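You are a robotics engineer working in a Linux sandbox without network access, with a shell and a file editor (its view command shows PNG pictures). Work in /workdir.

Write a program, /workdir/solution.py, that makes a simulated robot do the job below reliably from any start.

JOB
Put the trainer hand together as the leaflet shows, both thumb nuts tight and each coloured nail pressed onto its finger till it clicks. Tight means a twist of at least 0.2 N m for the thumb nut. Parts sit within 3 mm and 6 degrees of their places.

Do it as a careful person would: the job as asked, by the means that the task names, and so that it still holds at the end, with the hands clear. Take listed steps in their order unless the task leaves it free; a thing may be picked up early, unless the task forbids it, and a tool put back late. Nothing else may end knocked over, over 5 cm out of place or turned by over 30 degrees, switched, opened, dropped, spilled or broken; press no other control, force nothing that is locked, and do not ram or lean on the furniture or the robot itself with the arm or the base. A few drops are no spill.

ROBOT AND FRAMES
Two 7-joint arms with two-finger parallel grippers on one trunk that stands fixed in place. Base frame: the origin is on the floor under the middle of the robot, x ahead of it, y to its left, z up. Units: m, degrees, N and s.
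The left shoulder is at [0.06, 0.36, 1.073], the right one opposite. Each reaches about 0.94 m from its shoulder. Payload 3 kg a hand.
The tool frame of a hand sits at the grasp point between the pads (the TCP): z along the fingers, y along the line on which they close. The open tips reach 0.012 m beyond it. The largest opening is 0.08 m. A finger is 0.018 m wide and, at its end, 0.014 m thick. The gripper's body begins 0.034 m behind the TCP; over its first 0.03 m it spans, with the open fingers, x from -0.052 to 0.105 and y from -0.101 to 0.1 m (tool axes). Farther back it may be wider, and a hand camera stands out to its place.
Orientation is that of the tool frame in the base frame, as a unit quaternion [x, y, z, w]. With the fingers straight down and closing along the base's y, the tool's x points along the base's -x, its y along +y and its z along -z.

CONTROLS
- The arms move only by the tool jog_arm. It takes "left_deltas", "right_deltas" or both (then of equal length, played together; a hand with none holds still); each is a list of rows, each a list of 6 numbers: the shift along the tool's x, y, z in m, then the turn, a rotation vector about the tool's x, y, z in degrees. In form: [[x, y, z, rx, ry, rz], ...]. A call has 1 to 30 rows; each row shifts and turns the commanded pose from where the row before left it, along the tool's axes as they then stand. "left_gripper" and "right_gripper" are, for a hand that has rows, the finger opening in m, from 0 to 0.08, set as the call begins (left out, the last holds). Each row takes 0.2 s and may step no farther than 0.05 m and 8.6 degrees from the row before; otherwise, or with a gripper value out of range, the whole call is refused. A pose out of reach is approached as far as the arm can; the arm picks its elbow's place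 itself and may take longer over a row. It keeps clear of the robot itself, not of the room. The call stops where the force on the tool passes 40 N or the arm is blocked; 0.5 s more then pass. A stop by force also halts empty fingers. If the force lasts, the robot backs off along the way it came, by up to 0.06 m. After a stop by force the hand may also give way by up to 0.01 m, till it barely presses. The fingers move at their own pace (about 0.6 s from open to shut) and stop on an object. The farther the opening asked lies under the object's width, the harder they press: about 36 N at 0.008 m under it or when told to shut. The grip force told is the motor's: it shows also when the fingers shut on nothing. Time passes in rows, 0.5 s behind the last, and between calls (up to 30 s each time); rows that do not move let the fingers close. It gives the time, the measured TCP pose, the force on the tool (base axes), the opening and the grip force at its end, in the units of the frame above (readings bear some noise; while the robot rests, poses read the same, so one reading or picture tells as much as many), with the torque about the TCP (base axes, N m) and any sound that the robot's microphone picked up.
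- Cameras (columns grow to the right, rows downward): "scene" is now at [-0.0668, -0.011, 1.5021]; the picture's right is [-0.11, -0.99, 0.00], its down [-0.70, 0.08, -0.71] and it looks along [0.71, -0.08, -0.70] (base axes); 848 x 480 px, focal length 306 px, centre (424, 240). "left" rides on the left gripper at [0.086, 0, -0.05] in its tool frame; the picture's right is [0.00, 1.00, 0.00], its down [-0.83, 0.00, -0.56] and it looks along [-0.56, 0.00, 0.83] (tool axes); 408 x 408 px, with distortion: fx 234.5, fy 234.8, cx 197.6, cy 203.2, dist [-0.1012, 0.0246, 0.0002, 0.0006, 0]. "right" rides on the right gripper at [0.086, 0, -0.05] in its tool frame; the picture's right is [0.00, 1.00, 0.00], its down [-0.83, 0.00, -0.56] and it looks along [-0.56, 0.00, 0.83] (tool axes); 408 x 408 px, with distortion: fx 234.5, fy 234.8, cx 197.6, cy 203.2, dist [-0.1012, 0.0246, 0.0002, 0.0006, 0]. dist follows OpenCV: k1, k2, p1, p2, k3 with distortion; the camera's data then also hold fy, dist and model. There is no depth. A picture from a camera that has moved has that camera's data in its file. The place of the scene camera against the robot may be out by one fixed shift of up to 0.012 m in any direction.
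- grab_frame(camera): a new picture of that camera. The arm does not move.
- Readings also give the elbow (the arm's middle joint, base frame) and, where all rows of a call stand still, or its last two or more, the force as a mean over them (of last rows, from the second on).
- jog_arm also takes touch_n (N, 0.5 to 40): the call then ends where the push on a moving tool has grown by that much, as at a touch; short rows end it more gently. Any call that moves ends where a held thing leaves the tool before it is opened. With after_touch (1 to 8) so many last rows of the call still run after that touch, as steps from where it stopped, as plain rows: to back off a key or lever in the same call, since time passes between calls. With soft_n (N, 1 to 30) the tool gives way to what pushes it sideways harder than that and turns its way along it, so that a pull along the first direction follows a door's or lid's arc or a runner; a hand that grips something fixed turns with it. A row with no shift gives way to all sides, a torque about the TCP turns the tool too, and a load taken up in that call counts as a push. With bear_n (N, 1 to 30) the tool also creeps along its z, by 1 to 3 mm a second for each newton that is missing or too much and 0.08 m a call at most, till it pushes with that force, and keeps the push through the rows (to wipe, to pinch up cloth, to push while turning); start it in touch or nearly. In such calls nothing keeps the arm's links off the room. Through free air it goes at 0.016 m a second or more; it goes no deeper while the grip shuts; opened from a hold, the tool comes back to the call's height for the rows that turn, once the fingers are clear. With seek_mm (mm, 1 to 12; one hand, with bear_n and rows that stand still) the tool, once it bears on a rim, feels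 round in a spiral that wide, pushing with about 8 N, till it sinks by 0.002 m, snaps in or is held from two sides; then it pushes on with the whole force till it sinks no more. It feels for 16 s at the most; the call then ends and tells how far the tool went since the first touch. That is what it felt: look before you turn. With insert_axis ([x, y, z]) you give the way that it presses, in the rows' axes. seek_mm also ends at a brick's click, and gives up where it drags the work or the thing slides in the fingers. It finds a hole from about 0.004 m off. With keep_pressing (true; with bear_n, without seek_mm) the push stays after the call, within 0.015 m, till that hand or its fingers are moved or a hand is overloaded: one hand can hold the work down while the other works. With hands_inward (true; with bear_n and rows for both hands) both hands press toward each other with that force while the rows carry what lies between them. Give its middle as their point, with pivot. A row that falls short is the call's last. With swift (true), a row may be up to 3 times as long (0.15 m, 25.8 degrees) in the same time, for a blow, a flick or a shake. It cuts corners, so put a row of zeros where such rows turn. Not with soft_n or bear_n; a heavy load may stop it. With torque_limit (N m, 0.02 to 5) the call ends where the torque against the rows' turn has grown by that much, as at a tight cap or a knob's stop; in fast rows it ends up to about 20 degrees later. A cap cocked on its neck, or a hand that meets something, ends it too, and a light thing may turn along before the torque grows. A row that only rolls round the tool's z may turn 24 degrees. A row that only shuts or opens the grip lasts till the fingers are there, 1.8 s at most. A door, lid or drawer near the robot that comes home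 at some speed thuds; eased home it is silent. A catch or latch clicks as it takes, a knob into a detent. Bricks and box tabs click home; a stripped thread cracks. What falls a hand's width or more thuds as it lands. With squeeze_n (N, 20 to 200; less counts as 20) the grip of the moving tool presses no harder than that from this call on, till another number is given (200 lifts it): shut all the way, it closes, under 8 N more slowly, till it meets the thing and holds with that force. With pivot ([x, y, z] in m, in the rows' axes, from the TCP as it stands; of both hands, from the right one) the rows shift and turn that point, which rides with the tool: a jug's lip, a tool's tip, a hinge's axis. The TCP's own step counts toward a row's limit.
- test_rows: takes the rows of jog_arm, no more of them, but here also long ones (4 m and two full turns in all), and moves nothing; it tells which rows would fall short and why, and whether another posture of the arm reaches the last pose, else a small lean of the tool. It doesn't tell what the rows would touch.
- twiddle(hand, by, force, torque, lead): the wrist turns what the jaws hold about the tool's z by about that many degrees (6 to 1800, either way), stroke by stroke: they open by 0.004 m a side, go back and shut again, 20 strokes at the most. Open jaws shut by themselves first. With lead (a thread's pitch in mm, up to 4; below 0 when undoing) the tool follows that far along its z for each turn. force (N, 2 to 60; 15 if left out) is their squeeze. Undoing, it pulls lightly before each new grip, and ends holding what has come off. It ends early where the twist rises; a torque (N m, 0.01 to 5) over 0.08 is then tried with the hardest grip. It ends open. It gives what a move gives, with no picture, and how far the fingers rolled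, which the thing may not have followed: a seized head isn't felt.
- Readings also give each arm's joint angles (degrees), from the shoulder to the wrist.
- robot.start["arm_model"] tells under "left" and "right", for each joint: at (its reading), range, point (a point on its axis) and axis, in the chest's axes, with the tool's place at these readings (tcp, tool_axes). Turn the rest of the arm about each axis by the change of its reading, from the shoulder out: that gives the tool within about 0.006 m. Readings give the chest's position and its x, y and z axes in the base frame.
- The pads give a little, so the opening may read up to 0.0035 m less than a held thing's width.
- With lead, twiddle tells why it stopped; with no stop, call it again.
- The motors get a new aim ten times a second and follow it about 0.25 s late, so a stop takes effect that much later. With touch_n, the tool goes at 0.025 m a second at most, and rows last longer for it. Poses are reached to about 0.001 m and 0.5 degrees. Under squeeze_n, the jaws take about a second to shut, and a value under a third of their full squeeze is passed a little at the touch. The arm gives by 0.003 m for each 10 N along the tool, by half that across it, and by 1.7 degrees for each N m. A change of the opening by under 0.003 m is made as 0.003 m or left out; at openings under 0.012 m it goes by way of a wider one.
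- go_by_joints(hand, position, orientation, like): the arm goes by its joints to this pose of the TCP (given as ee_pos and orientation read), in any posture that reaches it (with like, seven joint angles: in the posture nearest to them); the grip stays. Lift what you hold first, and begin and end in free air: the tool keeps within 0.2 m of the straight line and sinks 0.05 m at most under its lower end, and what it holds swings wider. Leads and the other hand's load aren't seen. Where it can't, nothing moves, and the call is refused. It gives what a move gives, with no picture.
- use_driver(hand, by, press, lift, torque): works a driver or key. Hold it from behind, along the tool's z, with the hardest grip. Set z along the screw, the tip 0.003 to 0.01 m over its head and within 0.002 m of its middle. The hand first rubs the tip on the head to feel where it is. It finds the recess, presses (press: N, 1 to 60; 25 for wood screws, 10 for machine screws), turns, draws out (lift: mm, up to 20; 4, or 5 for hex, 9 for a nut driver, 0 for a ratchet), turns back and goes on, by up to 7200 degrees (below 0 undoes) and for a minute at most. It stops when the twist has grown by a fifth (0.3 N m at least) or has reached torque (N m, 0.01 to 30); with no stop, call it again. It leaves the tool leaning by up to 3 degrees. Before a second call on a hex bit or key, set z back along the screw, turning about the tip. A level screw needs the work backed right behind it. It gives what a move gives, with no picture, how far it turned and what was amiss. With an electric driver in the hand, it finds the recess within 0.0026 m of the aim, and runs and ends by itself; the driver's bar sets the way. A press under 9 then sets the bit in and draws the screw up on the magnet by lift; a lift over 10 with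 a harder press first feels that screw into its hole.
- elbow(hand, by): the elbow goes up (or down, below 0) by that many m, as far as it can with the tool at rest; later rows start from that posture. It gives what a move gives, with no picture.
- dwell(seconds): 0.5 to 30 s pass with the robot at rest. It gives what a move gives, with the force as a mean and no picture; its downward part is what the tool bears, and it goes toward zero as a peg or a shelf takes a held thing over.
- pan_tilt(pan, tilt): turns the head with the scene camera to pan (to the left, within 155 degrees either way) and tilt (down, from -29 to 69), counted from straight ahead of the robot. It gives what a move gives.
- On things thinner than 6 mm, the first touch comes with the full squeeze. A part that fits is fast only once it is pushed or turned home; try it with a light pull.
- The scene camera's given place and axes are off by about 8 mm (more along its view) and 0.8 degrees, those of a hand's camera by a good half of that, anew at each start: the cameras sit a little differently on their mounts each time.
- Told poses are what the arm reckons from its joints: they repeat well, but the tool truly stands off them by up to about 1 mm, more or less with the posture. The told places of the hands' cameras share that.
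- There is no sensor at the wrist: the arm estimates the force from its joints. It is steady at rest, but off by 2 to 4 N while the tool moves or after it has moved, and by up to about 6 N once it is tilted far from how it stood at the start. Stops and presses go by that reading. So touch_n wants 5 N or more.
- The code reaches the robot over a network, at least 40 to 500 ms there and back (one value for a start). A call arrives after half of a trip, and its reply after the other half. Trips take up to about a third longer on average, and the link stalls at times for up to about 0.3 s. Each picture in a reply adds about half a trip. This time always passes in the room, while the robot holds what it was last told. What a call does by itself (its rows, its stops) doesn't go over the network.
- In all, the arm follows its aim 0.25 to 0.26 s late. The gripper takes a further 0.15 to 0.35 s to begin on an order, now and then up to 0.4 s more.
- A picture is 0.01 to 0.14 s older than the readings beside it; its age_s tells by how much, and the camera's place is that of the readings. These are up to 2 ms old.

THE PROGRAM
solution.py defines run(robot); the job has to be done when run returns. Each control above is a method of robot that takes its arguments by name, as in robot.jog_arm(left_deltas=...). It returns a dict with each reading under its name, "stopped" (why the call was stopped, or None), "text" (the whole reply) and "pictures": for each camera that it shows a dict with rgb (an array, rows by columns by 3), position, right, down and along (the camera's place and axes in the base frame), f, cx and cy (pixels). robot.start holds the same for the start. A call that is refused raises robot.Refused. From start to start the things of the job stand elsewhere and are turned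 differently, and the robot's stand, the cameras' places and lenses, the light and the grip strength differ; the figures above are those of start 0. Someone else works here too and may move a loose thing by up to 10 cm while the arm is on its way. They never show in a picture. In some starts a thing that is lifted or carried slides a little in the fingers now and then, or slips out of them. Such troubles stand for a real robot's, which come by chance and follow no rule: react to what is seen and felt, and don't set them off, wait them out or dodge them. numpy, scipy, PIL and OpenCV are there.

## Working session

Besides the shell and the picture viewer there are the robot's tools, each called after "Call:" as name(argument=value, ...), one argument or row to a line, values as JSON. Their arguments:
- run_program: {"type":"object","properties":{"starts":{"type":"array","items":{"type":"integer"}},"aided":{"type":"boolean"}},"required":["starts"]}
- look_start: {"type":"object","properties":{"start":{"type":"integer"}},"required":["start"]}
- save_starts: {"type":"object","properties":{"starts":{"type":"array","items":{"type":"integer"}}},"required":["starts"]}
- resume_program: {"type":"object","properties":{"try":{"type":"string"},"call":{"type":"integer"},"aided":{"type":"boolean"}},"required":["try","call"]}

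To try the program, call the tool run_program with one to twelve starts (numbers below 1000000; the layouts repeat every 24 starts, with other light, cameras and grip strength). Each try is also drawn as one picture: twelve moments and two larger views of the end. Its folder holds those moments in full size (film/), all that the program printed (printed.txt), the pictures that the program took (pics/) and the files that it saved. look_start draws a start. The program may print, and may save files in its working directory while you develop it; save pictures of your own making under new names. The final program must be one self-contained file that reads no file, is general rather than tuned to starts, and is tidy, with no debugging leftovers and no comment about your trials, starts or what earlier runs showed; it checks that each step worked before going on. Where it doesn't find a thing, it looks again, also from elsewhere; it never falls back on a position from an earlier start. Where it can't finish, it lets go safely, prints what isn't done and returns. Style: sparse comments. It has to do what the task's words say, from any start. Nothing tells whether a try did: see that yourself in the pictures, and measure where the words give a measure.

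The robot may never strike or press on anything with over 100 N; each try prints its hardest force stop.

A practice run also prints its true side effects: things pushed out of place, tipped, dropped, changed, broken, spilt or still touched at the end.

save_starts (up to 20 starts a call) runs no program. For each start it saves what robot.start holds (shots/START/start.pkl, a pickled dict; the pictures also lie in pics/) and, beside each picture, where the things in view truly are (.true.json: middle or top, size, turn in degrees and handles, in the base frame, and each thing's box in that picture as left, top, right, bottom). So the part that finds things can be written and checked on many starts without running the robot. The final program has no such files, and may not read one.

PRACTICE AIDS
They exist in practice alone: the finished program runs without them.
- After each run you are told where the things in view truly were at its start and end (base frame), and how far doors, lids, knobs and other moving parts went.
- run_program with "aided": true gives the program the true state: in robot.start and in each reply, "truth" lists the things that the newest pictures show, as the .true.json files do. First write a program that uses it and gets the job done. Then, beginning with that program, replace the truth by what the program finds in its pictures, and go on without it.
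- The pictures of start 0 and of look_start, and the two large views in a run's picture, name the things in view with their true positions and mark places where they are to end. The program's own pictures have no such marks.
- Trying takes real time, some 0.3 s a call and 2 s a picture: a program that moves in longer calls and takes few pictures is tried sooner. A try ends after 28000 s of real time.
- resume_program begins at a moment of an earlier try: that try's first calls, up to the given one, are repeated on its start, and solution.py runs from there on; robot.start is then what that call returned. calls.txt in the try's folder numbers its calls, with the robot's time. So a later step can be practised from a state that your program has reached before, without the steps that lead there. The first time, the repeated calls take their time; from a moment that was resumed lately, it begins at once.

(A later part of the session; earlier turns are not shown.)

```bash
cd /workdir && cat mk.sh && wc -l src/*.py && cat src/70_job.py
```

```text
#!/bin/bash
# mk.sh [dev files...] : build solution.py
cd /workdir; cat src/*.py "$@" > solution.py; python3 -m py_compile solution.py && wc -l solution.py
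   86 src/00_head.py
   70 src/10_shapes.py
  110 src/12_parts.py
  301 src/20_vision.py
  110 src/30_search.py
  142 src/32_scene.py
  132 src/40_arm.py
  403 src/50_plan.py
  202 src/60_moves.py
  451 src/70_job.py
 2007 total


# ---------------------------------------------------------------- the job

# Where to feel for a pin or peg that was missed, in mm along and across the finger.
PIN_SPOTS = [(0, 0), (0, 0), (1.6, 0), (-1.6, 0), (0, 1.6), (0, -1.6)]
PEG_SPOTS = [(0, 0)] + [tuple(radius * turn(Z, first + angle)[:2, 0]) for radius, first in ((1.7, 0), (2.9, 30))
                        for angle in (0, 180, 60, 240, 120, 300)]


class Job(Workplace):

    def pick(self, hold):
        """Takes a part, after a last look at it, and lifts it clear."""
        arm, part = hold.arm, hold.part
        part.tried.append(hold.G)
        self.travel(arm, backed_off(hold.start, 0.028), hold.opening)
        others = self.scene.around(part.centre, part.shape, part)
        upright = np.abs(part.T[2, :3])
        fit = Fit([(part.shape, ALONE)], part.T, [arm.look()], sigmas(2 - 1.9 * upright, 0.1 + 2 * upright), CLOSE, others)
        if fit.count > 40 and (fit.score < 0.35 or np.linalg.norm(put(fit.T, part.shape.centre) - part.centre) > 0.004):
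            raise Trouble(f'the {part.name} has moved')
        start = fit.T @ inv(part.T) @ hold.start
        self.grasp(hold, start)
        arm.load, part.last, part.T = hold, part.centre, None
        if arm.go(raised(arm.aim, 0.015), step=0.005, touch_n=15):
            part.T = start @ inv(hold.G)
            self.let_go(arm, hold.opening)
            raise Trouble(f'the {part.name} is caught')

    def grasp(self, hold, T):
        arm = hold.arm
        if self.lower(arm, T, backed_off(T, 0.008)) > 0.002:
            arm.fly(backed_off(arm.aim, 0.03))
            raise Trouble(f'something is in the way of the jaws at the {hold.part.name}')
        arm.set_jaws(0)
        if not hold.width - 0.0045 < arm.gap < hold.width + 0.002:
            self.let_go(arm, hold.opening)
            raise Trouble(f'the jaws shut badly on the {hold.part.name}')

    def lower(self, arm, goal, *through, step=0.003):
        """Goes down by touch and leaves the tool unloaded; tells how far above the goal it was stopped."""
        free = arm.force[2]
        stopped = through and arm.go(*through, step=0.005, touch_n=8) or arm.go(goal, step=step, touch_n=7)
        short = arm.at[2, 3] - goal[2, 3] if stopped else 0
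        if stopped:
            self.ease(arm, free)
        return short

    def ease(self, arm, free, spare=0.0007):
        rise = 0.0003 * max(arm.force[2] - free, 0) + spare
        if rise > 0.0006:
            arm.go(raised(arm.aim, rise))

    def press(self, arm, force, free, floor):
        """Presses straight down, step by step, until something clicks or the force is reached."""
        clicks = arm.clicks
        for _ in range(18):
            lack = force - (arm.force[2] - free)
            if arm.clicks > clicks or lack < 1 or arm.at[2, 3] < floor:
                return
            if arm.go(raised(arm.aim, -np.clip(lack / 3000, 0.0008, 0.0025)), rest=2):
                return

    def let_go(self, arm, opening):
        arm.load = None
        arm.set_jaws(opening)
        arm.fly(backed_off(arm.aim, 0.025), step=0.02)

    def look_in_hand(self, hold):
        """Measures how the part sits in the jaws; gives the view."""
        view, shape, closing = hold.arm.look(), hold.part.shape, np.abs(hold.G[:3, 1])
        others, best = self.scene.around(hold.arm.at[:3, 3], shape), None
        for mm, reaches in ((0.9, CLOSE[1:]), (2.5, CLOSE), (5, (12, 8) + CLOSE)):
            sigma = sigmas(mm - (mm - 0.4) * closing, (0.7 if hold.square else 5) + (1 if hold.part.is_nail else 5) * closing)
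            fit = Fit([(shape, ALONE)], inv(hold.G), [view], sigma, reaches, others, put(hold.G, 0.008 * Z), held=True)
            if best is None or fit.score > best.score + 0.04 + 7 / max(best.count, 30):
                best = fit
        if best.score > 0.5:
            hold.G = inv(best.T)
        return view

    def plan(self, part, T=None):
        """The best way to take a part straight to its place, if there is one, and all holds on it."""
        relief = self.relief(part)
        part = part if T is None else part.put_at(T)
        options = [holds(arm, part, relief) for arm in self.arms]
        ways = [best_release(held, self.scene.base, relief) for held in options]
        return min(filter(None, ways), key=lambda way: way[1].cost, default=None), sorted(sum(options, []), key=lambda hold: hold.cost)

    def bring(self, part):
        """Takes a part to its place, or else makes it easier to take."""
        scene, relief = self.scene, self.relief(part)
        way, options = self.plan(part)
        nudge = None if way else roll_over(scene, self.arms, part, relief)
        if len(part.tried) > 2 or not (nudge or options):
            nudge = draw_clear(scene, self.arms, part, relief) or nudge
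        elif not (nudge or way) and options[0].cost > 14:
            nudge = draw_clear(scene, self.arms, part, relief, options[0].cost - 4)
        if nudge:
            self.nudge(part, nudge)
        elif way:
            self.get_bearings(way[0].arm, part)
            self.pick(way[0])
            self.place(*way)
        elif options:
            hold = self.best_to_right(options)
            self.pick(hold)
            if not hold.square:
                self.look_in_hand(hold)
            self.put_down(self.hand_over(hold) if needs_turning(hold) else hold)
        else:
            raise Lost(f'the jaws cannot get at the {part.name}')

    def get_bearings(self, arm, part):
        """Measures where a part has to go with the camera of the arm that brings it."""
        if part.is_nail:
            try:
                self.review(part.host, arm)
            finally:
                part.host.mounted = True
        if self.gauge is not arm:
            self.check_base(arm)

    def nudge(self, part, nudge):
        arm = nudge.arm
        self.travel(arm, raised(nudge.start, 0.012), 0)
        arm.go(raised(nudge.start, -0.003), step=0.002, touch_n=5)
        arm.go(pose(nudge.shift) @ arm.aim, step=0.003, bear_n=5)
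        part.T, part.tried = nudge.result, []
        arm.fly(raised(arm.aim, 0.025))

    def best_to_right(self, options):
        """The hold from which a part is best turned upright."""
        options = sorted(options, key=lambda hold: hold.cost + (20 if needs_turning(hold) else 0.12 * max(lean(hold.G) - 23, 0)))
        weighed = set()
        for hold in options:
            kind = (hold.arm.side, *np.round(hold.G[:2, 3] / 0.004), *np.round(hold.G[:2, 0] * 2))
            if kind not in weighed and (not needs_turning(hold) or counter_hold(hold, self.other(hold.arm))):
                return hold
            weighed.add(kind)
        return options[0]

    def hand_over(self, hold):
        """The other arm takes the part from its top."""
        giver, taker = hold.arm, self.other(hold.arm)
        self.travel(giver, giving_pose(giver))
        self.look_in_hand(hold)
        counter = counter_hold(hold, taker)
        if counter is None:
            return hold
        T = giver.at @ inv(hold.G) @ counter.G
        self.travel(taker, T @ pose((0, 0, -0.08)), counter.width + 0.016, alone=False)
        if not taker.go(T, step=0.01, touch_n=10) or apart(taker.at, T)[0] < 0.003:
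            taker.set_jaws(0)
        if counter.width - 0.0045 < taker.gap < counter.width + 0.002:
            hold, leaving, opening = counter, giver, hold.width + 0.016
        else:
            leaving, opening = taker, counter.width + 0.016
        leaving.load, hold.arm.load = None, hold
        leaving.set_jaws(opening)
        leaving.fly(leaving.aim @ pose((0, 0, -0.08)), step=0.02)
        hold.part.last = hold.arm.at[:3, 3]
        return hold

    def put_down(self, hold):
        """Leaves a held part on free ground, if possible where it can then be taken straight to its place."""
        arm, part, scene, relief = hold.arm, hold.part, self.scene, self.relief()
        near = put(scene.base, part.seat[:3, 3])
        for upright, margin in ((True, 8), (False, 20), (False, 8)):
            ways = put_downs(hold, flat_places(scene, relief, part.shape, margin), relief, near, upright)
            if ways:
                break
        else:
            raise Trouble(f'there is no room to put the {part.name} down')
        best, weighed = (np.inf, ways[0]), []
        for way in ways if upright else []:
            if len(weighed) < 24 and way[0].cost + 2 < best[0] and all(np.abs(way[1] - T).max() > 0.045 for T in weighed):
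                weighed.append(way[1])
                onward = self.plan(part, way[1])[0]
                best = min(best, (way[0].cost + onward[1].cost if onward else np.inf, way), key=lambda pair: pair[0])
        release, place = best[1]
        T = release.goal @ hold.G
        self.travel(arm, raised(T, 0.014))
        self.lower(arm, T)
        part.T, part.tried = place, []
        self.let_go(arm, hold.width + release.play)

    def place(self, hold, release):
        """Puts a held part onto its stud, pin or peg and lets go."""
        arm, part, scene = hold.arm, hold.part, self.scene
        spots = list(PIN_SPOTS) if part.is_finger else [(0, 0)] * 2
        for _ in range(len(spots) + 3):
            hover = max(part.entry + 0.006 - release.goal[2, 3], 0.004)
            self.travel(arm, raised(scene.base @ part.seat @ release.goal @ hold.G, hover))
            part.last, before = arm.at[:3, 3], hold.G
            view = self.look_in_hand(hold)
            fit = scene.fit_base([view], sigmas((2, 2, 0.1), (0.02, 0.02, 1)), scene.loose() + [(part.shape, arm.at @ inv(hold.G))])
            if fit.count > 100 and fit.score < 0.25:
                self.gauge = None
                raise Trouble('the base has moved')
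            distance, angle = apart(before, hold.G)
            if distance > 0.002 or angle > 3:
                way = best_release([hold], scene.base, self.relief())
                if way is None:
                    break
                release = way[1]
                continue
            T = scene.base @ part.seat @ flat(*spots.pop(0), 0) @ release.goal @ hold.G
            arm.fly(raised(T, hover))
            if self.press_on(hold) if part.is_nail else self.thread(hold, T, hover):
                part.T, part.tried = scene.base @ raised(part.seat, THREAD * MM * (part.shape is NUT)), []
                return self.let_go(arm, hold.width + release.play)
            arm.go(raised(T, hover), step=0.005)
            if not spots:
                break
        self.put_down(hold)

    def thread(self, hold, T, hover):
        """Lowers a held part; tells whether its hole has found the stud or pin."""
        arm, free = hold.arm, hold.arm.force[2]
        short = self.lower(arm, T)
        if hold.part.is_finger:
            return max(short, arm.at[2, 3] - T[2, 3]) < 0.0012
        if short > 0.002:
            arm.jog([STILL] * 2, bear_n=8, seek_mm=4, insert_axis=(-arm.aim[2, :3]).tolist())
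            self.ease(arm, free, max(T[2, 3] - arm.at[2, 3], 0.0007))
        return arm.at[2, 3] < T[2, 3] + max(hover - 0.010, 0.0025)

    def press_on(self, hold):
        """Feels for the peg with a held nail and presses it on; tells whether it sits on the peg."""
        arm, nail = hold.arm, hold.part
        poses = [self.scene.base @ nail.seat @ flat(x, y, 0) @ hold.G for x, y in PEG_SPOTS]
        clicks, floor, heights = arm.clicks, poses[0][2, 3] - 0.004, []
        arm.go(raised(poses[0], 0.0065), rest=3)
        free = arm.force[2]

        def feel(T):
            arm.go(raised(arm.aim, T[2, 3] + 0.0065 - arm.aim[2, 3]), raised(T, 0.0065), raised(T, 0.002), step=0.005, rest=2)
            self.press(arm, 6, free, floor)
            return arm.at[2, 3] + 0.000285 * (arm.force[2] - free)

        for T in poses:
            heights.append(feel(T))
            if T is poses[0] and arm.clicks == clicks:
                self.press(arm, 16, free, floor)
            if arm.clicks > clicks:
                break
            if heights[-1] < floor + 0.001:
                return False
            if len(heights) > 2 and min(heights) < np.median(heights) - 0.0009:
                if np.argmin(heights) < len(heights) - 1:
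                    feel(poses[np.argmin(heights)])
                if arm.clicks == clicks:
                    self.press(arm, 26, free, floor)
                break
        else:
            return False
        nail.fast = arm.clicks > clicks
        arm.go(raised(arm.aim, max(arm.at[2, 3] - arm.aim[2, 3], 0) * 1.5), rest=2)
        return True

    def press_home(self, nail):
        """Presses on a nail that lies on its peg with the shut jaws; tells whether it clicked."""
        touch = wipe(self.arms, nail, np.zeros(3), nail.T, self.relief(nail))
        if touch is None:
            return False
        arm, clicks = touch.arm, touch.arm.clicks
        self.travel(arm, raised(touch.start, 0.012), 0)
        arm.go(raised(touch.start, 0.003), rest=3)
        self.press(arm, 32, arm.force[2], touch.start[2, 3] - 0.008)
        arm.go(raised(touch.start, 0.025), step=0.01)
        return arm.clicks > clicks

    def tighten(self, nut):
        """Runs a nut down its stud; tells whether it came tight."""
        scene = self.scene
        height = max((inv(scene.base @ nut.seat) @ nut.T)[2, 3], 0)

        def grip(arm, tilt):
            middle = put(scene.base @ nut.seat, (height + 0.0087) * Z)
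            yaw = heading(middle - arm.shoulder) - 45 * arm.sign
            return pose(middle) @ leaned(arm, middle, tilt, yaw) @ pose((0, 0, -0.0083 + tilt * 0.00008))

        stances = [(arm, tilt) for tilt in range(0, 25, 2) for arm in (self.active, self.other(self.active))]
        arm, tilt = next(((arm, tilt) for arm, tilt in stances if arm.reaches(grip(arm, tilt), 0.003)), (None, 0))
        if arm is None:
            raise Lost(f'the {nut.name} is out of reach')
        if self.gauge is not arm:
            self.check_base(arm)
        T = grip(arm, tilt)
        self.travel(arm, raised(T, 0.016), 0.038)
        if self.lower(arm, T) > 0.003:
            raise Trouble(f'something is in the way of the jaws at the {nut.name}')
        tight, floor = False, T[2, 3] - height - 0.0018
        for _ in range(5):
            turns = (arm.at[2, 3] - floor) / MM
            if tight or turns < 0.3:
                break
            stopped = arm.call('twiddle', hand=arm.side, by=float(min(360 * turns, 1800)), force=15, torque=0.33, lead=1)
            tight = 'torque asked' in (stopped or '')
            arm.resync()
        nut.T = scene.base @ raised(nut.seat, max(arm.at[2, 3] - floor - 0.0018, 0))
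        self.let_go(arm, 0.038)
        return tight

    def misplacement(self, part):
        """How far a part is off its seat: sideways and upward in m, and in degrees."""
        off = inv(self.scene.base @ part.seat) @ part.T
        shifts = [put(off, k * part.shape.centre) - k * part.shape.centre for k in range(3 if part.is_finger else 2)]
        angle = np.degrees(np.arccos(min(off[2, 2], 1))) if part.shape is NUT else min(
            apart(off, turn(Z, spin))[1] for spin in part.shape.spins)
        return max(np.hypot(*shift[:2]) for shift in shifts[:2]), max(shift[2] for shift in shifts), angle

    def is_on(self, part):
        """Whether a part sits on its stud, pin or peg, though it may not be fast yet."""
        if part.shape is NUT:
            limits = 0.0035, 0.011, 40
        elif part.is_nail:
            limits = (0.005, 0.006, 30) if part.fast else (0.0025, 0.005, 15)
        else:
            limits = 0.0045, 0.003, 7
        return bool(np.all(np.less(self.misplacement(part), limits)))

    def settle(self, part):
        part.placed, part.mounted = levelled(inv(self.scene.base) @ part.T, part.drawn[2, 3]), True

    def review(self, part, arm=None):
        """Measures a mounted part anew; it counts as loose again if it has left its place."""
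        part.mounted, part.T = False, self.scene.base @ part.placed
        if self.inspect(part, arm) and self.is_on(part):
            self.settle(part)

    def mount(self, part):
        """Gets one part into its place, and sees that it is."""
        pressed = False
        for _ in range(10):
            try:
                self.locate(part)
                if not self.is_on(part) or (pressed and not part.fast):
                    part.fast = pressed = False
                    self.bring(part)
                elif part.shape is NUT and not (part.fast and self.misplacement(part)[1] < 0.003):
                    part.fast = self.tighten(part)
                elif part.is_nail and not part.fast:
                    part.fast, pressed = self.press_home(part), True
                else:
                    return self.settle(part)
            except Trouble as trouble:
                print(trouble)
                self.recover()

    def recover(self, tries=3):
        """Frees the arms and puts down what they still hold."""
        try:
            for arm in self.arms:
                if apart(arm.aim, arm.home)[0] > 0.02:
                    arm.go(raised(arm.aim, 0.02), step=0.01)
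            for arm in self.arms:
                if arm.load and self.gauge is None:
                    self.check_base(self.other(arm))
                if arm.load:
                    self.put_down(arm.load)
        except Trouble:
            if tries == 1:
                raise
            self.recover(tries - 1)

    def draw_base_near(self):
        """Slides the base by a cradle until the upright tool reaches its studs and finger tips."""
        scene = self.scene
        for _ in range(4):
            shift = base_shift(scene, self.arms)
            if np.linalg.norm(shift) < 0.008:
                return
            relief, middle, options = self.relief(), put(scene.base, BASE.extras[0].centre), []
            for pin, angle, length, _, _ in DIGITS.values():
                cradle = Part('base', CRADLE, flat(*pin, 0, angle) @ flat(length - 18, 0, 0))
                cradle.T = scene.base @ cradle.seat
                lever = abs(np.cross(cradle.centre - middle, unit(shift))[2])
                options += [(hold.cost + lever / 0.008, hold) for arm in self.arms for hold in holds(arm, cradle, relief)
                            if hold.square and arm.reaches(pose(shift) @ hold.start)]
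            if not options:
                return
            hold = min(options, key=lambda pair: pair[0])[1]
            arm, known = hold.arm, scene.base
            try:
                self.check_base(arm)
                if apart(known, scene.base)[0] > 0.005:
                    continue
                T = scene.base @ inv(known) @ hold.start
                self.travel(arm, backed_off(T, 0.028), hold.opening)
                self.grasp(hold, T)
                arm.go(pose(shift) @ T, step=0.008, touch_n=25)
                scene.base = pose((arm.at[:3, 3] - T[:3, 3]) * (1, 1, 0)) @ scene.base
                self.let_go(arm, hold.opening)
            except Trouble as trouble:
                print(trouble)
                self.recover()
            self.check_base(arm)

    def do_step(self, parts):
        """Mounts the parts of one of the leaflet's steps; tells whether all are in place."""
        for _ in range(3):
            for part in parts:
                try:
                    if not part.mounted:
                        self.mount(part)
                except Lost as loss:
                    print(loss)
            for part in parts:
                try:
                    if part.mounted and (part.is_finger or part.is_nail):
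                        self.review(part)
                except Trouble as trouble:
                    print(trouble)
                    self.recover()
            if all(part.mounted for part in parts):
                return True
        return False

    def assemble(self):
        self.survey()
        self.draw_base_near()
        for step in self.scene.steps:
            if not self.do_step(step):
                return

    def leave(self):
        """Sets down what is still held and takes both hands away."""
        for arm in self.arms:
            try:
                if arm.load:
                    opening = arm.load.width + 0.008
                    self.lower(arm, raised(arm.aim, TABLE - arm.aim[2, 3]), step=0.005)
                    self.let_go(arm, opening)
                self.travel(arm, arm.home, alone=False)
            except Trouble as trouble:
                print(trouble)
                arm.go(raised(arm.aim, 0.08), step=0.02)


def run(robot):
    job = Job(robot)
    try:
        job.assemble()
    except (Trouble, Lost, robot.Refused) as reason:
        print('Stopped:', reason)
    job.leave()
    left = [part.name for part in job.scene.parts if not part.mounted]
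    print('Not done: ' + ', '.join(left) if left else 'The trainer hand is together.')
```

```bash
cd /workdir; ls runs | tail -30
```

```text
021_start2
022_start0
022_start17
022_start2
022_start21
022_start3
022_start5
022_start8
023_start1
023_start13
023_start2
023_start21
023_start22
023_start5
023_start8
024_start2
025_start2
026_start48
026_start51
026_start53
026_start55
026_start56
026_start60
026_start62
026_start64
026_start65
026_start67
026_start68
026_start71
027_start2
```

```bash
cd /workdir && cat src/00_head.py src/10_shapes.py src/12_parts.py src/40_arm.py src/60_moves.py
```

```text
"""Assembles the trainer hand: cushion, palm, fingers, back, cuff, thumb nuts, nails."""
import copy
import functools
import itertools
from dataclasses import dataclass

import cv2
import numpy as np
from scipy import ndimage
from scipy.optimize import linear_sum_assignment
from scipy.spatial import ConvexHull
from scipy.spatial.transform import Rotation

MM = 0.001
X, Y, Z = np.eye(3)
TABLE = 0.74  # the datum for heights; each arm feels how far off it its own readings are


# ---------------------------------------------------------------- poses

def pose(at=(0, 0, 0), rot=None):
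    T = np.eye(4)
    T[:3, 3] = at
    if rot is not None:
        T[:3, :3] = rot
    return T


def turn(axis, degrees):
    return pose(rot=Rotation.from_rotvec(np.radians(degrees) * np.asarray(axis, float)).as_matrix())


def inv(T):
    return pose(-T[:3, :3].T @ T[:3, 3], T[:3, :3].T)


def put(T, points):
    return np.asarray(points) @ T[:3, :3].T + T[:3, 3]


def exp(d):
    return pose(d[:3], Rotation.from_rotvec(d[3:]).as_matrix())


def log(T):
    return np.r_[T[:3, 3], Rotation.from_matrix(T[:3, :3]).as_rotvec()]


def apart(A, B):
    """Distance in m and angle in degrees between two poses."""
    d = log(inv(A) @ B)
    return np.linalg.norm(d[:3]), np.degrees(np.linalg.norm(d[3:]))


def unit(v):
    return v / max(np.linalg.norm(v), 1e-12)


def heading(v):
    return np.degrees(np.arctan2(v[..., 1], v[..., 0]))


def wrap(degrees):
    return (degrees + 180) % 360 - 180


def raised(T, dz):
    return pose((0, 0, dz)) @ T


def flat(x, y, z, yaw=0):
    """A level pose, given in mm and degrees."""
    return pose(np.array([x, y, z]) * MM) @ turn(Z, yaw)


def levelled(T, z):
    return pose((*T[:2, 3], z)) @ turn(Z, heading(T[:3, 0]))


def about(point, T):
    return pose(point) @ T @ pose(-np.asarray(point))


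def sigmas(mm, degrees):
    return np.r_[np.ones(3) * np.asarray(mm) * MM, np.radians(np.ones(3) * np.asarray(degrees))]


# ---------------------------------------------------------------- shapes (unions of convex pieces, sizes in mm)

def circle(r, at=(0, 0), n=24):
    a = np.arange(n) * 2 * np.pi / n
    return np.c_[at[0] + r * np.cos(a), at[1] + r * np.sin(a)]


def oblong(x0, x1, y0, y1):
    return np.array([[x0, y0], [x1, y0], [x1, y1], [x0, y1]], float)


def prism(outline, z0, z1, corner=0.0, bevel=0.0):
    """A convex counter-clockwise outline, extruded, with rounded corners and bevelled edges."""
    outline = np.asarray(outline, float)
    rings = []
    steps = [(bevel, 0), (0.3 * bevel, 0.3 * bevel), (0, bevel)] if bevel else [(0, 0)]
    for inset, rise in steps:
        ring = outline
        if corner:
            ring = []
            for a, b, c in zip(np.roll(outline, 1, 0), outline, np.roll(outline, -1, 0)):
                m, n = (unit(np.array([e[1], -e[0]])) for e in (b - a, c - b))
                centre = b - corner * (m + n) / (1 + m @ n)
                ring += [centre + (corner - inset) * unit(m + (n - m) * t) for t in np.linspace(0, 1, 5)]
        rings += [np.c_[ring, np.full(len(ring), z)] for z in (z0 + rise, z1 - rise)]
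    return np.vstack(rings)


def box(x0, x1, y0, y1, z0, z1):
    return prism(oblong(x0, x1, y0, y1), z0, z1)


class Solid:
    """A convex piece, as corners and as half-spaces."""

    def __init__(self, corners):
        self.corners = np.asarray(corners) * MM
        planes = np.unique(ConvexHull(self.corners).equations.round(6), axis=0)
        self.normals, self.offsets = planes[:, :3], -planes[:, 3]
        self.centre = (self.corners.min(0) + self.corners.max(0)) / 2
        self.radius = np.linalg.norm(self.corners - self.centre, axis=1).max()

    def pierce(self, origins, directions, grown=0.0):
        """Where rays enter and leave; they miss where the first lies behind the second."""
        room = self.offsets + grown - origins @ self.normals.T
        rate = np.atleast_2d(directions) @ self.normals.T
        rate = np.where(np.abs(rate) < 1e-9, 1e-9, rate)
        t = room / rate
        return np.where(rate < 0, t, -np.inf).max(1), np.where(rate > 0, t, np.inf).min(1)


class Shape:
    """pieces show the part's colour, extras don't.

    holes are (x, y, z, radius, facing), with a negative radius for the rim of a coloured face. pinches are
    (x, y, z, closing direction, width, cost); rough ones only serve to move the part. rests are the turns
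    about x in which it can lie, spins those about z that leave it the same.
    """

    def __init__(self, colour, pieces, holes=(), extras=(), pinches=(), rough=(), rests=(0, 180), spins=(0,)):
        self.colour, self.pinches, self.rough, self.rests, self.spins = colour, list(pinches), list(rough), rests, spins
        self.pieces = [Solid(p) for p in pieces]
        self.extras = [Solid(p) for p in extras]
        self.solids = self.pieces + self.extras
        self.holes = [(np.array(h[:3]) * MM, h[3] * MM, h[4]) for h in holes]
        self.points = np.vstack([p.corners for p in self.pieces])
        self.corners = np.vstack([p.corners for p in self.solids])
        self.centre = (self.points.min(0) + self.points.max(0)) / 2
        self.radius = np.linalg.norm(self.corners - self.centre, axis=1).max()


# ---------------------------------------------------------------- the kit
# Frames: base and plates at the front stud with y toward the wrist, fingers at the eye and nails at the socket
# with x toward the tip; z = 0 is the underside.

STUD_GAP = 56
STUD_TOPS = (69, 74)
CUSHION_Z, PALM_Z, FINGER_Z, BACK_Z, BACK_TOP = 14, 23.7, 33.8, 45, 55.5
PIN_TOP, PEG_FROM_TIP, BED_Z, CUFF_DEPTH, THREAD = 43.2, 14.2, 10.4, 16.35, 6.5

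# The leaflet: pin, heading, length, half width and nail of each finger.
DIGITS = {'thumb': ((-45.6, 3.6), -151, 68, 10.2, 'purple'),
          'little finger': ((33, -32), -69, 66, 8.75, 'blue'),
          'middle finger': ((-11, -32), -97, 96, 8.75, 'teal'),
          'index finger': ((-33, -32), -111, 82, 8.75, 'red'),
          'ring finger': ((11, -32), -83, 82, 8.75, 'yellow')}
ANY_SIDE = (0, 90, 180, -90)


def rod(x, y, radius, z0, z1):
    return prism(circle(radius, (x, y), 12), z0, z1)


def base_shape():
    cradles = []
    for pin, angle, length, half, _ in DIGITS.values():
        T, w = pose((*pin, 0)) @ turn(Z, angle) @ pose((length - 18, 0, 0)), half + 3.55
        walls = [(-w, w, 33.7), (-w, 2.35 - w, 40.5), (w - 2.35, w, 40.5)]
        cradles += [put(T, box(-4.6, 4.6, y0, y1, CUSHION_Z, top)) for y0, y1, top in walls]
    studs = [rod(0, y, 2.9, CUSHION_Z, top) for y, top in zip((0, STUD_GAP), STUD_TOPS)]
    return Shape('cradle', cradles, extras=[box(-112, 88, -142, 78, 0, CUSHION_Z)] + studs, rests=(0,))


def board_shape(rails, stands=()):
    extras = [box(-122, 122, y - 2.5, y + 2.5, 8, 15) for y in rails] + [box(x - 4, x + 4, -88, -70, 8, 20) for x in stands]
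    return Shape('board', [box(-134, 134, -114.5, 114.5, 0, 8)], extras=extras, rests=(0,))


def plate(height, bevel):
    return [prism(oblong(-26.1, 26.1, 10, 74), 0, height, 7.8, bevel),
            prism([(-26.1, 38), (-54.3, 5), (-38, -39.7), (39.8, -39.7), (43, -2.2), (26.1, 38)], 0, height, 7.8, bevel)]


def stud_holes(height):
    return [(0, y, z, 3.45, facing) for y in (0, STUD_GAP) for z, facing in ((height, 1), (0, -1))]


def wrist_pinches(z):
    return [(0, y, z, X, 52.2, cost) for y, cost in ((47, 3), (52, 0), (57, 0), (62, 0.6), (68, 4))]


def palm_shape():
    block = [prism(oblong(-25.3, 25.3, 10, 73), 8, 21.2, 3, 1.5),
             prism([(-25.3, 36), (-31.4, 10), (-31.4, -19), (39.1, -19), (39.1, -5), (25.3, 36)], 8, 21.2, 3, 1.5)]
    pins = [rod(*d[0], 2.5, 10, 19.5) for d in DIGITS.values()]
    return Shape('skin', plate(10.2, 2.4) + block, stud_holes(21.2), pins, wrist_pinches(7.5))


def finger_shape(length, half):
    bed = np.vstack([prism(oblong(20, length - 3.5, -half, half), 0, BED_Z, 4.5, 4.4),
                     prism(oblong(20, length, 3.5 - half, half - 3.5), 2.4, BED_Z, 2.6, 2.5)])
    pieces = [prism(circle(7.5), 0, 10.5), box(0, 16, -5.1, 5.1, 0, 10.5), bed,
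              prism(oblong(11.7, length - 22, -half, half), -0.2, 14.1, 4.5, 4.4)]
    peg, middle = length - PEG_FROM_TIP, length / 2 - 2
    holes = [(0, 0, 10.5, 3.2, 1), (0, 0, 0, 3.2, -1), (peg, 0, 11.6, 2.1, 1)]
    stations = [(x, abs(x - middle) / 12) for x in middle + np.arange(-28, 29, 7) if 17 < x < length - 14]
    thick = [(x, cost) for x, cost in stations if x < length - 26]
    pinches = [(x, 0, 7.5, Y, 2 * half, cost) for x, cost in stations] + [(x, 0, 9.6, Y, 2 * half, cost + 3) for x, cost in thick]
    rough = [(x, 0, 7, Z, 14.3, cost) for x, cost in thick]
    rough += [(x, 0, 7, turn(X, angle)[:3, 1], 1.64 * half + 4.8, cost + 4) for x, cost in thick[::2] for angle in (35, -35)]
    rough += [(*put(turn(Z, angle), (-3.5, 0, 6.5)), turn(Z, angle)[:3, 1], 15, 5) for angle in (0, 20, -20)]
    return Shape('skin', pieces, holes, [rod(peg, 0, 1.75, BED_Z, 12.8)], pinches, rough, ANY_SIDE)


def cuff_shape():
    pieces = [box(-29.8, 29.8, -14, 14, 16.35, 20.75), box(-29.8, -27.3, -14, 14, 0, 20.75), box(27.3, 29.8, -14, 14, 0, 20.75)]
    pinches = [(0, 0, 12, X, 59.6, 0), (0, 0, 18.55, Y, 28, 3)]
    return Shape('pink', pieces, [(0, 0, 20.75, 3.6, 1), (0, 0, 16.35, 3.6, -1)], (), pinches, (), ANY_SIDE, (0, 180))


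def nut_shape():
    pinches = [(0, 0, 9, turn(Z, angle)[:3, 0], 25.2, 0) for angle in range(0, 180, 15)]
    holes = [(0, 0, 13.5, 3, 1), (0, 0, 13.5, -12.7, 1), (0, 0, 0, 3, -1), (0, 0, 3.8, -12.7, -1)]
    return Shape('brass', [prism(circle(12.85, n=32), 3.8, 13.5)], holes, [rod(0, 0, 7, 0, 3.8)], pinches,
                 [(0, 0, 7, Z, 14, 1)], (0, 90, 180), range(0, 360, 30))


def nail_shape(colour):
    stations = [(-10.3, 2.8, 3.1), (-9.5, 4.7, 3.5), (-7, 6.9, 4.6), (-2, 7.5, 5.2), (6, 7.6, 5.5),
                (12, 6.9, 5.4), (16, 5.4, 4.4), (18.4, 3.4, 3.8), (20, 0.9, 3.4)]
    section = [(0.83, 0), (1, 0.3), (1, 0.65), (0.88, 0.85), (0.27, 1)]
    corners = [(x, side * half * y, top * z) for x, half, top in stations for y, z in section for side in (1, -1)]
    pinches = [(-8, 0, 1.8, Y, 15, 6), (2, 0, 1.8, Y, 15.2, 0), (12.5, 0, 1.8, Y, 15.2, 6)]
    rough = [(4, 0, 2.75, Z, 5.5, 0), (4.85, 0, 1.8, X, 30.3, 6)]
    return Shape(colour, [corners], [(0, 0, 0, 1.8, -1)], (), pinches, rough, ANY_SIDE)


BASE = base_shape()
BOARDS = [board_shape((12.5, 83)), board_shape((12, 43.5), range(-100, 101, 50))]
CUSHION = Shape('plum', [prism(oblong(-28, 28, -36.3, 73.7), 0, 9.2, 5.7, 3.4)], stud_holes(9.2),
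                pinches=[(0, y, 4.6, X, 56, abs(y - 24) / 20) for y in (-20, 0, 20, 24, 28, 32, 36, 56)])
CRADLE = Shape('cradle', [box(-4.6, 4.6, -12.3, 12.3, CUSHION_Z, 40)], pinches=[(0, 0, 25, X, 9.2, 0)])
PROBE = Shape(None, [box(-12, 12, -18, 18, 0, 10)])
PALM = palm_shape()
BACK = Shape('skin', plate(10.05, 3.9), stud_holes(10.05), pinches=wrist_pinches(5))
CUFF = cuff_shape()
NUT = nut_shape()
FINGERS = {(length, half): finger_shape(length, half) for _, _, length, half, _ in DIGITS.values()}
NAILS = {d[4]: nail_shape(d[4]) for d in DIGITS.values()}

# ---------------------------------------------------------------- arms

DOWN = pose(rot=np.diag([-1.0, 1, -1]))
STILL = [0.0] * 6


class Trouble(Exception):
    """A step went wrong in a way that a new look and a new try may mend."""


class Lost(Exception):
    """A part can't be found or can't be taken."""


def tilt_of(T):
    """The rotation vector that leans a downward tool into T's direction."""
    z = T[..., :3, 2]
    axis = np.cross(-Z, z)
    size = np.linalg.norm(axis, axis=-1, keepdims=True)
    return axis / np.maximum(size, 1e-12) * np.arctan2(size, -z[..., 2:])


class Arm:
    """at is the measured pose of the tool, aim the commanded one."""

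    def __init__(self, robot, side):
        self.robot, self.side = robot, side
        self.sign = 1 if side == 'left' else -1
        chest = pose(robot.start['chest position'], np.transpose(robot.start['chest axes']))
        self.shoulder = put(chest, robot.start['arm_model'][side]['point'][0])
        self.home = flat(500, 450 * self.sign, 980) @ DOWN
        self.eye = Eye(inv(self.told(robot.start)) @ camera_pose(robot.start['pictures'][side]))
        self.clicks = 0
        self.read(robot.start)
        self.aim, self.settled, self.load = self.at, 2, None

    def told(self, reply):
        return pose(reply[self.side + '_ee_pos'], Rotation.from_quat(reply[self.side + '_orientation']).as_matrix())

    def read(self, reply):
        self.at = self.eye.datum @ self.told(reply)
        self.gap, self.force = reply[self.side + '_finger_gap'], np.array(reply[self.side + '_force'])
        self.reply = reply

    def call(self, name, **arguments):
        self.read(getattr(self.robot, name)(**arguments))
        self.clicks += 'snap' in str(self.reply.get('heard'))
        return self.reply['stopped']

    def resync(self):
        self.aim, self.settled = self.at, 0

    def stance(self, T):
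        """How far the arm stretches, the tool's yaw, and how far that is from the middle of the wrist's range."""
        z = T[..., :3, 2]
        wrist = T[..., :3, 3] - 0.207 * z - self.shoulder
        along = (wrist * z).sum(-1)
        stretch = np.hypot(along, np.linalg.norm(wrist - along[..., None] * z, axis=-1) - 0.088)
        middle = heading(wrist) - 45 * self.sign
        x = T[..., :3, 0]
        upright = x + (z - Z) * (x[..., 2:] / np.maximum(1 - z[..., 2:], 1e-6))
        twist = wrap(heading(-upright) - middle)
        return stretch, middle + twist, np.abs(twist)

    def reaches(self, T, spare=0.0):
        stretch, _, twist = self.stance(T)
        return (stretch < 0.706 - spare) & (twist < 150)

    def between(self, A, B, step, degrees=8.0):
        """Poses from A to B that turn the wrist the way round that its range allows."""
        a, b = (np.r_[T[:3, 3], tilt_of(T), self.stance(T)[1]] for T in (A, B))
        angle = np.hypot(b[6] - a[6], np.degrees(np.linalg.norm(b[3:6] - a[3:6])))
        angle *= 1 + 0.4 * max(np.linalg.norm(a[3:6]), np.linalg.norm(b[3:6]))
        count = max(1, int(np.ceil(max(np.linalg.norm(b[:3] - a[:3]) / step, angle / degrees))))
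        return [exp(s[:6]) @ turn(Z, s[6]) @ DOWN for s in np.linspace(a, b, count + 1)[1:]]

    def rows(self, goals, step):
        rows, T = [], self.aim
        for goal in goals:
            if rows:
                rows.append(STILL)
            for P in self.between(T, goal, step):
                d = log(inv(T) @ P)
                rows.append([float(v) for v in np.r_[d[:3], np.degrees(d[3:])]])
                T = P
        return rows

    def jog(self, rows, opening=None, **options):
        if opening is not None:
            options[self.side + '_gripper'] = float(np.clip(opening, 0, 0.08))
        stopped = self.call('jog_arm', **{self.side + '_deltas': rows}, **options)
        for row in rows:
            self.aim = self.aim @ exp(np.r_[row[:3], np.radians(row[3:])])
        if stopped or 'bear_n' in options:
            self.resync()
        if self.load and (self.gap < self.load.width - 0.005 or 'left the tool' in (stopped or '')):
            self.load = None
            raise Trouble('the part slipped out of the grip')
        return stopped

    def go(self, *goals, step=0.045, opening=None, rest=0, **options):
        """Moves through the goals and rests for some rows; tells why it was stopped, if it was."""
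        rows = self.rows(goals, step) + [STILL] * rest
        for first in range(0, len(rows), 30):
            stopped = self.jog(rows[first:first + 30], opening, **options)
            if stopped:
                return stopped
        return None

    def fly(self, *goals, **options):
        """A move that ends in free air, where the measured pose also tells where the commanded one is."""
        slack = 0.006 if self.settled else 0.015
        stopped = self.go(*goals, **options)
        distance, angle = apart(self.aim, self.at)
        if stopped or distance > slack or angle > 4:
            self.resync()
            raise Trouble(f'the {self.side} arm did not get there: {stopped or "it fell short"}')
        self.settled += 1
        self.aim = self.aim @ exp(log(inv(self.aim) @ self.at) / min(self.settled, 8))

    def set_jaws(self, opening):
        return self.jog([STILL], opening)

    def look(self):
        return View(self.eye, self.robot.grab_frame(camera=self.side)['pictures'][self.side], self.gap)

    def facing(self, rotation, target, distance, sideways=0.0):
        """The tool pose of this rotation whose camera sees the target from that distance, clear of the jaws."""
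        lens = self.eye.on_tool @ self.eye.mount
        ray = unit(np.array([np.tan(np.radians(sideways)), -0.1, 1]))
        return pose(target - rotation[:3, :3] @ put(lens, distance * ray), rotation[:3, :3])


# ---------------------------------------------------------------- moving and looking

OVERVIEW = [((0.75, 0.06), 0.36, 0), ((0.78, 0.33), 0.30, 45), ((0.76, 0.30), 0.33, 0), ((0.78, 0.30), 0.30, -60)]
FURTHER = [((0.66, 0.12), 0.25, 60), ((0.84, 0.10), 0.25, -45), ((0.66, 0.42), 0.25, -30), ((0.84, 0.45), 0.25, 30)]


@functools.lru_cache(maxsize=None)
def envelope(shape):
    return lattice(*np.c_[shape.corners.min(0), shape.corners.max(0)].ravel() / MM, 7)


def backed_off(T, distance):
    """A tool pose moved upward within the planes of its pads."""
    return pose(distance * unit(Z - T[2, 1] * T[:3, 1])) @ T


class Workplace:
    """The two arms over the table. gauge is the one whose camera measured the base last."""

    def __init__(self, robot):
        self.arms = [Arm(robot, 'left'), Arm(robot, 'right')]
        self.scene = Scene()
        self.active, self.gauge = self.arms[1], None

    def other(self, arm):
        return self.arms[arm is self.arms[0]]

    def nearest(self, point):
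        return min(self.arms, key=lambda arm: np.linalg.norm(arm.shoulder - point) - 0.04 * (arm is self.active))

    def relief(self, *without):
        return Relief(self.scene.things(*without), [(part.shape, part.T) for part in without if part.T is not None])

    def travel(self, arm, goal, opening=None, alone=True):
        """Goes to a pose in free air, up and over whatever is in the way."""
        if alone:
            self.park(self.other(arm))
            self.active = arm
        relief, path = self.relief(), np.array([arm.aim] + arm.between(arm.aim, goal, 0.008, 2.5))
        room = np.min([relief.tool_room(path, gap, 6) for gap in np.linspace(arm.gap, arm.gap if opening is None else opening, 3)], 0)
        if arm.load:
            room = np.minimum(room, relief.room(path @ inv(arm.load.G), envelope(arm.load.part.shape), 6))
        lack = np.clip(apart(arm.aim, goal)[0] / 4, 0.008, 0.022) - room
        height = (path[:, 2, 3] + lack).max() if lack.max() > 0 else 0
        step = 0.03 if arm.load else 0.045
        if height > arm.aim[2, 3] + MM:
            arm.fly(raised(arm.aim, height - arm.aim[2, 3]), step=step)
        over = [raised(goal, height - goal[2, 3])] if height > goal[2, 3] + MM else []
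        arm.fly(*over, goal, step=step, opening=opening)

    def park(self, arm):
        if apart(arm.aim, arm.home)[0] > 0.02:
            self.travel(arm, arm.home, alone=False)

    def shoot(self, arm, target, distance, sideways=0, yaw=None):
        """A list of one view of the target, or of none where the arm has no place to look from."""
        relief, yaw = self.relief(), heading(target - arm.shoulder) if yaw is None else yaw
        for far, tilt in sorted(itertools.product((1, 1.2, 1.45, 1.8), (0, 8, 16, 24, 32)), key=lambda p: p[0] + p[1] / 60):
            T = arm.facing(leaned(arm, target, tilt, yaw), target, distance * far, sideways)
            if arm.reaches(T, 0.004) and relief.tool_room(T[None], 0.08, 6)[0] > 0.012:
                self.travel(arm, T, 0.08)
                return [arm.look()]
        return []

    def shoot_pair(self, arm, target, distance, yaw=None):
        first = 16 if put(inv(arm.aim), target)[1] > 0 else -16
        return self.shoot(arm, target, distance, first, yaw) + self.shoot(arm, target, distance, -first, yaw)

    def sweep(self, arm, stations):
        return [view for (x, y), distance, yaw in stations
                for view in self.shoot(arm, np.array([x, y * arm.sign, TABLE + 0.01]), distance, yaw=yaw * arm.sign)]

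    def base_middle(self):
        return put(self.scene.base, np.array([-15, -55, 30]) * MM)

    def track_base(self, views):
        """Refines the base's pose; tells whether it is still about where it was."""
        scene = self.scene
        fit = scene.fit_base(views, sigmas((4, 4, 0.2), (0.03, 0.03, 2)), scene.loose())
        if fit.score < 0.42 or fit.count < 80:
            return False
        scene.base = levelled(fit.T, TABLE)
        self.gauge = next(arm for arm in self.arms if arm.eye is views[0].eye)
        return True

    def check_base(self, arm):
        views = self.shoot_pair(arm, self.base_middle(), 0.18)
        if self.track_base(views):
            return
        for stations in (OVERVIEW[:1], FURTHER[:2]):
            views += self.sweep(arm, stations)
            if self.scene.find_base(views) and self.track_base(self.shoot_pair(arm, self.base_middle(), 0.18)):
                return
        raise Trouble('the base is not to be seen')

    def calibrate(self, views):
        """Finds how the camera sits on its hand, from views of the base all round."""
        fit = Fit([(BASE, ALONE)], self.scene.base, views, sigmas((20, 20, 0.3), (0.1, 0.1, 10)), (14, 10, 7) + CLOSE, mounts=True)
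        if fit.score > 0.45:
            self.scene.base = fit.T
        else:
            views[0].eye.mount = np.eye(4)
        return fit.score > 0.45

    def get_to_know(self, arm):
        """Calibrates an arm's camera; gives the views for that, and those of its half of the table."""
        wide = self.sweep(arm, OVERVIEW[:1])
        arm.eye.white = white_of(wide[0])
        wide[0].refresh()
        for more in ([], FURTHER[:1], FURTHER[1:2]):
            wide += self.sweep(arm, more)
            if self.scene.find_base(wide):
                close = [view for yaw, distance in ((-130, 0.22), (-65, 0.2), (0, 0.17), (55, 0.2))
                         for view in self.shoot(arm, self.base_middle(), distance, yaw=yaw * arm.sign)]
                if self.calibrate(wide[-1:] + close):
                    return wide[-1:] + close, wide + self.sweep(arm, OVERVIEW[1:])
                wide = []
        raise Trouble('the base was not found')

    def feel_table(self, arm):
        """Touches free, flat ground to learn how far off the arm's heights are."""
        places = flat_places(self.scene, self.relief(), PROBE)
        spot = min(places[places[:, 2, 3] < TABLE + MM, :3, 3], key=lambda p: np.hypot(p[0] - 0.68, p[1] - 0.2 * arm.sign))
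        touching = pose(spot + 0.0124 * Z) @ DOWN
        self.travel(arm, raised(touching, 0.012), 0)
        if arm.go(raised(touching, -0.008), step=0.002, touch_n=6):
            shift = pose((0, 0, touching[2, 3] - arm.at[2, 3]))
            if abs(shift[2, 3]) < 0.005:
                arm.eye.datum, arm.aim = shift @ arm.eye.datum, shift @ arm.aim
        arm.fly(raised(arm.aim, 0.04))

    def survey(self):
        scene = self.scene
        rounds = {arm: self.get_to_know(arm) for arm in self.arms}
        views = [view for _, wide in rounds.values() for view in wide]
        for view in views:
            view.refresh()
        scene.edge = front_edge(views)
        if scene.edge is None:
            scene.edge = np.array([0, put(scene.base, BASE.corners)[:, 0].min() - 0.03])
        scene.find_parts(views, scene.parts)
        scene.find_boards(views)
        for arm in self.arms[::-1]:
            self.feel_table(arm)
            self.calibrate(rounds[arm][0])

    def inspect(self, part, arm=None):
        """Measures a part closely where it is thought to be; tells whether it is there."""
        scene, centre, shape = self.scene, part.centre, part.shape
        on_base = np.linalg.norm(centre - put(scene.base @ part.seat, shape.centre)) < 0.012
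        arm = arm or (self.active if on_base else self.nearest(centre))
        views = self.shoot_pair(arm, centre, 0.11 + 0.9 * shape.radius)
        if on_base and views and not self.track_base(views):
            known = scene.base
            self.check_base(arm)
            if apart(known, scene.base)[0] > 0.005:
                part.T = scene.base @ inv(known) @ part.T
                return self.inspect(part, arm)
        expected, part.last, part.T = part.T, centre, None
        if not views:
            return False
        others = scene.around(centre, shape)
        fit = judge(shape, expected, views, others, CLOSE)
        if not on_base or fit.score < 0.6:
            rival = examine(shape, centre, heading(expected[:3, 0]), views, others, (9, 6) + CLOSE[1:])
            rival = examine(shape, put(rival.T, shape.centre), heading(rival.T[:3, 0]), views, others, CLOSE[1:])
            fit = max(fit, rival, key=lambda fit: fit.merit)
        if fit.score < 0.5 or fit.area < 60:
            return False
        owner = part
        for kin in scene.parts:
            if kin.family == part.family and kin.shape is not shape and not kin.mounted and not on_base:
                rival = judge(kin.shape, fit.T @ pose(owner.shape.centre - kin.shape.centre), views, others, CLOSE)
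                if rival.merit > fit.merit + 0.03:
                    owner, fit = kin, rival
        if owner is not part:
            part.T = owner.T
        owner.T = fit.T
        return owner is part

    def locate(self, part):
        """Finds a part: where it was, around there, on the whole table, and from further places."""
        scene = self.scene
        for _ in range(2):
            if part.T is not None and self.inspect(part):
                return
        views = []
        for scope in ('near', OVERVIEW, FURTHER):
            if scope != 'near':
                views += [view for arm in sorted(self.arms, key=lambda arm: arm is not self.active) for view in self.sweep(arm, scope)]
                scene.find_base(views)
                scene.find_boards(views)
                self.gauge = None
            elif part.last is not None:
                views += self.shoot_pair(self.nearest(part.last), np.r_[part.last[:2], TABLE + 0.02], 0.25)
            if views:
                scene.find_parts(views, [p for p in scene.parts if p.T is None and not p.mounted or p is part])
                if part.T is not None and self.inspect(part):
                    return
        raise Lost(f'the {part.name} is nowhere to be seen')
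```

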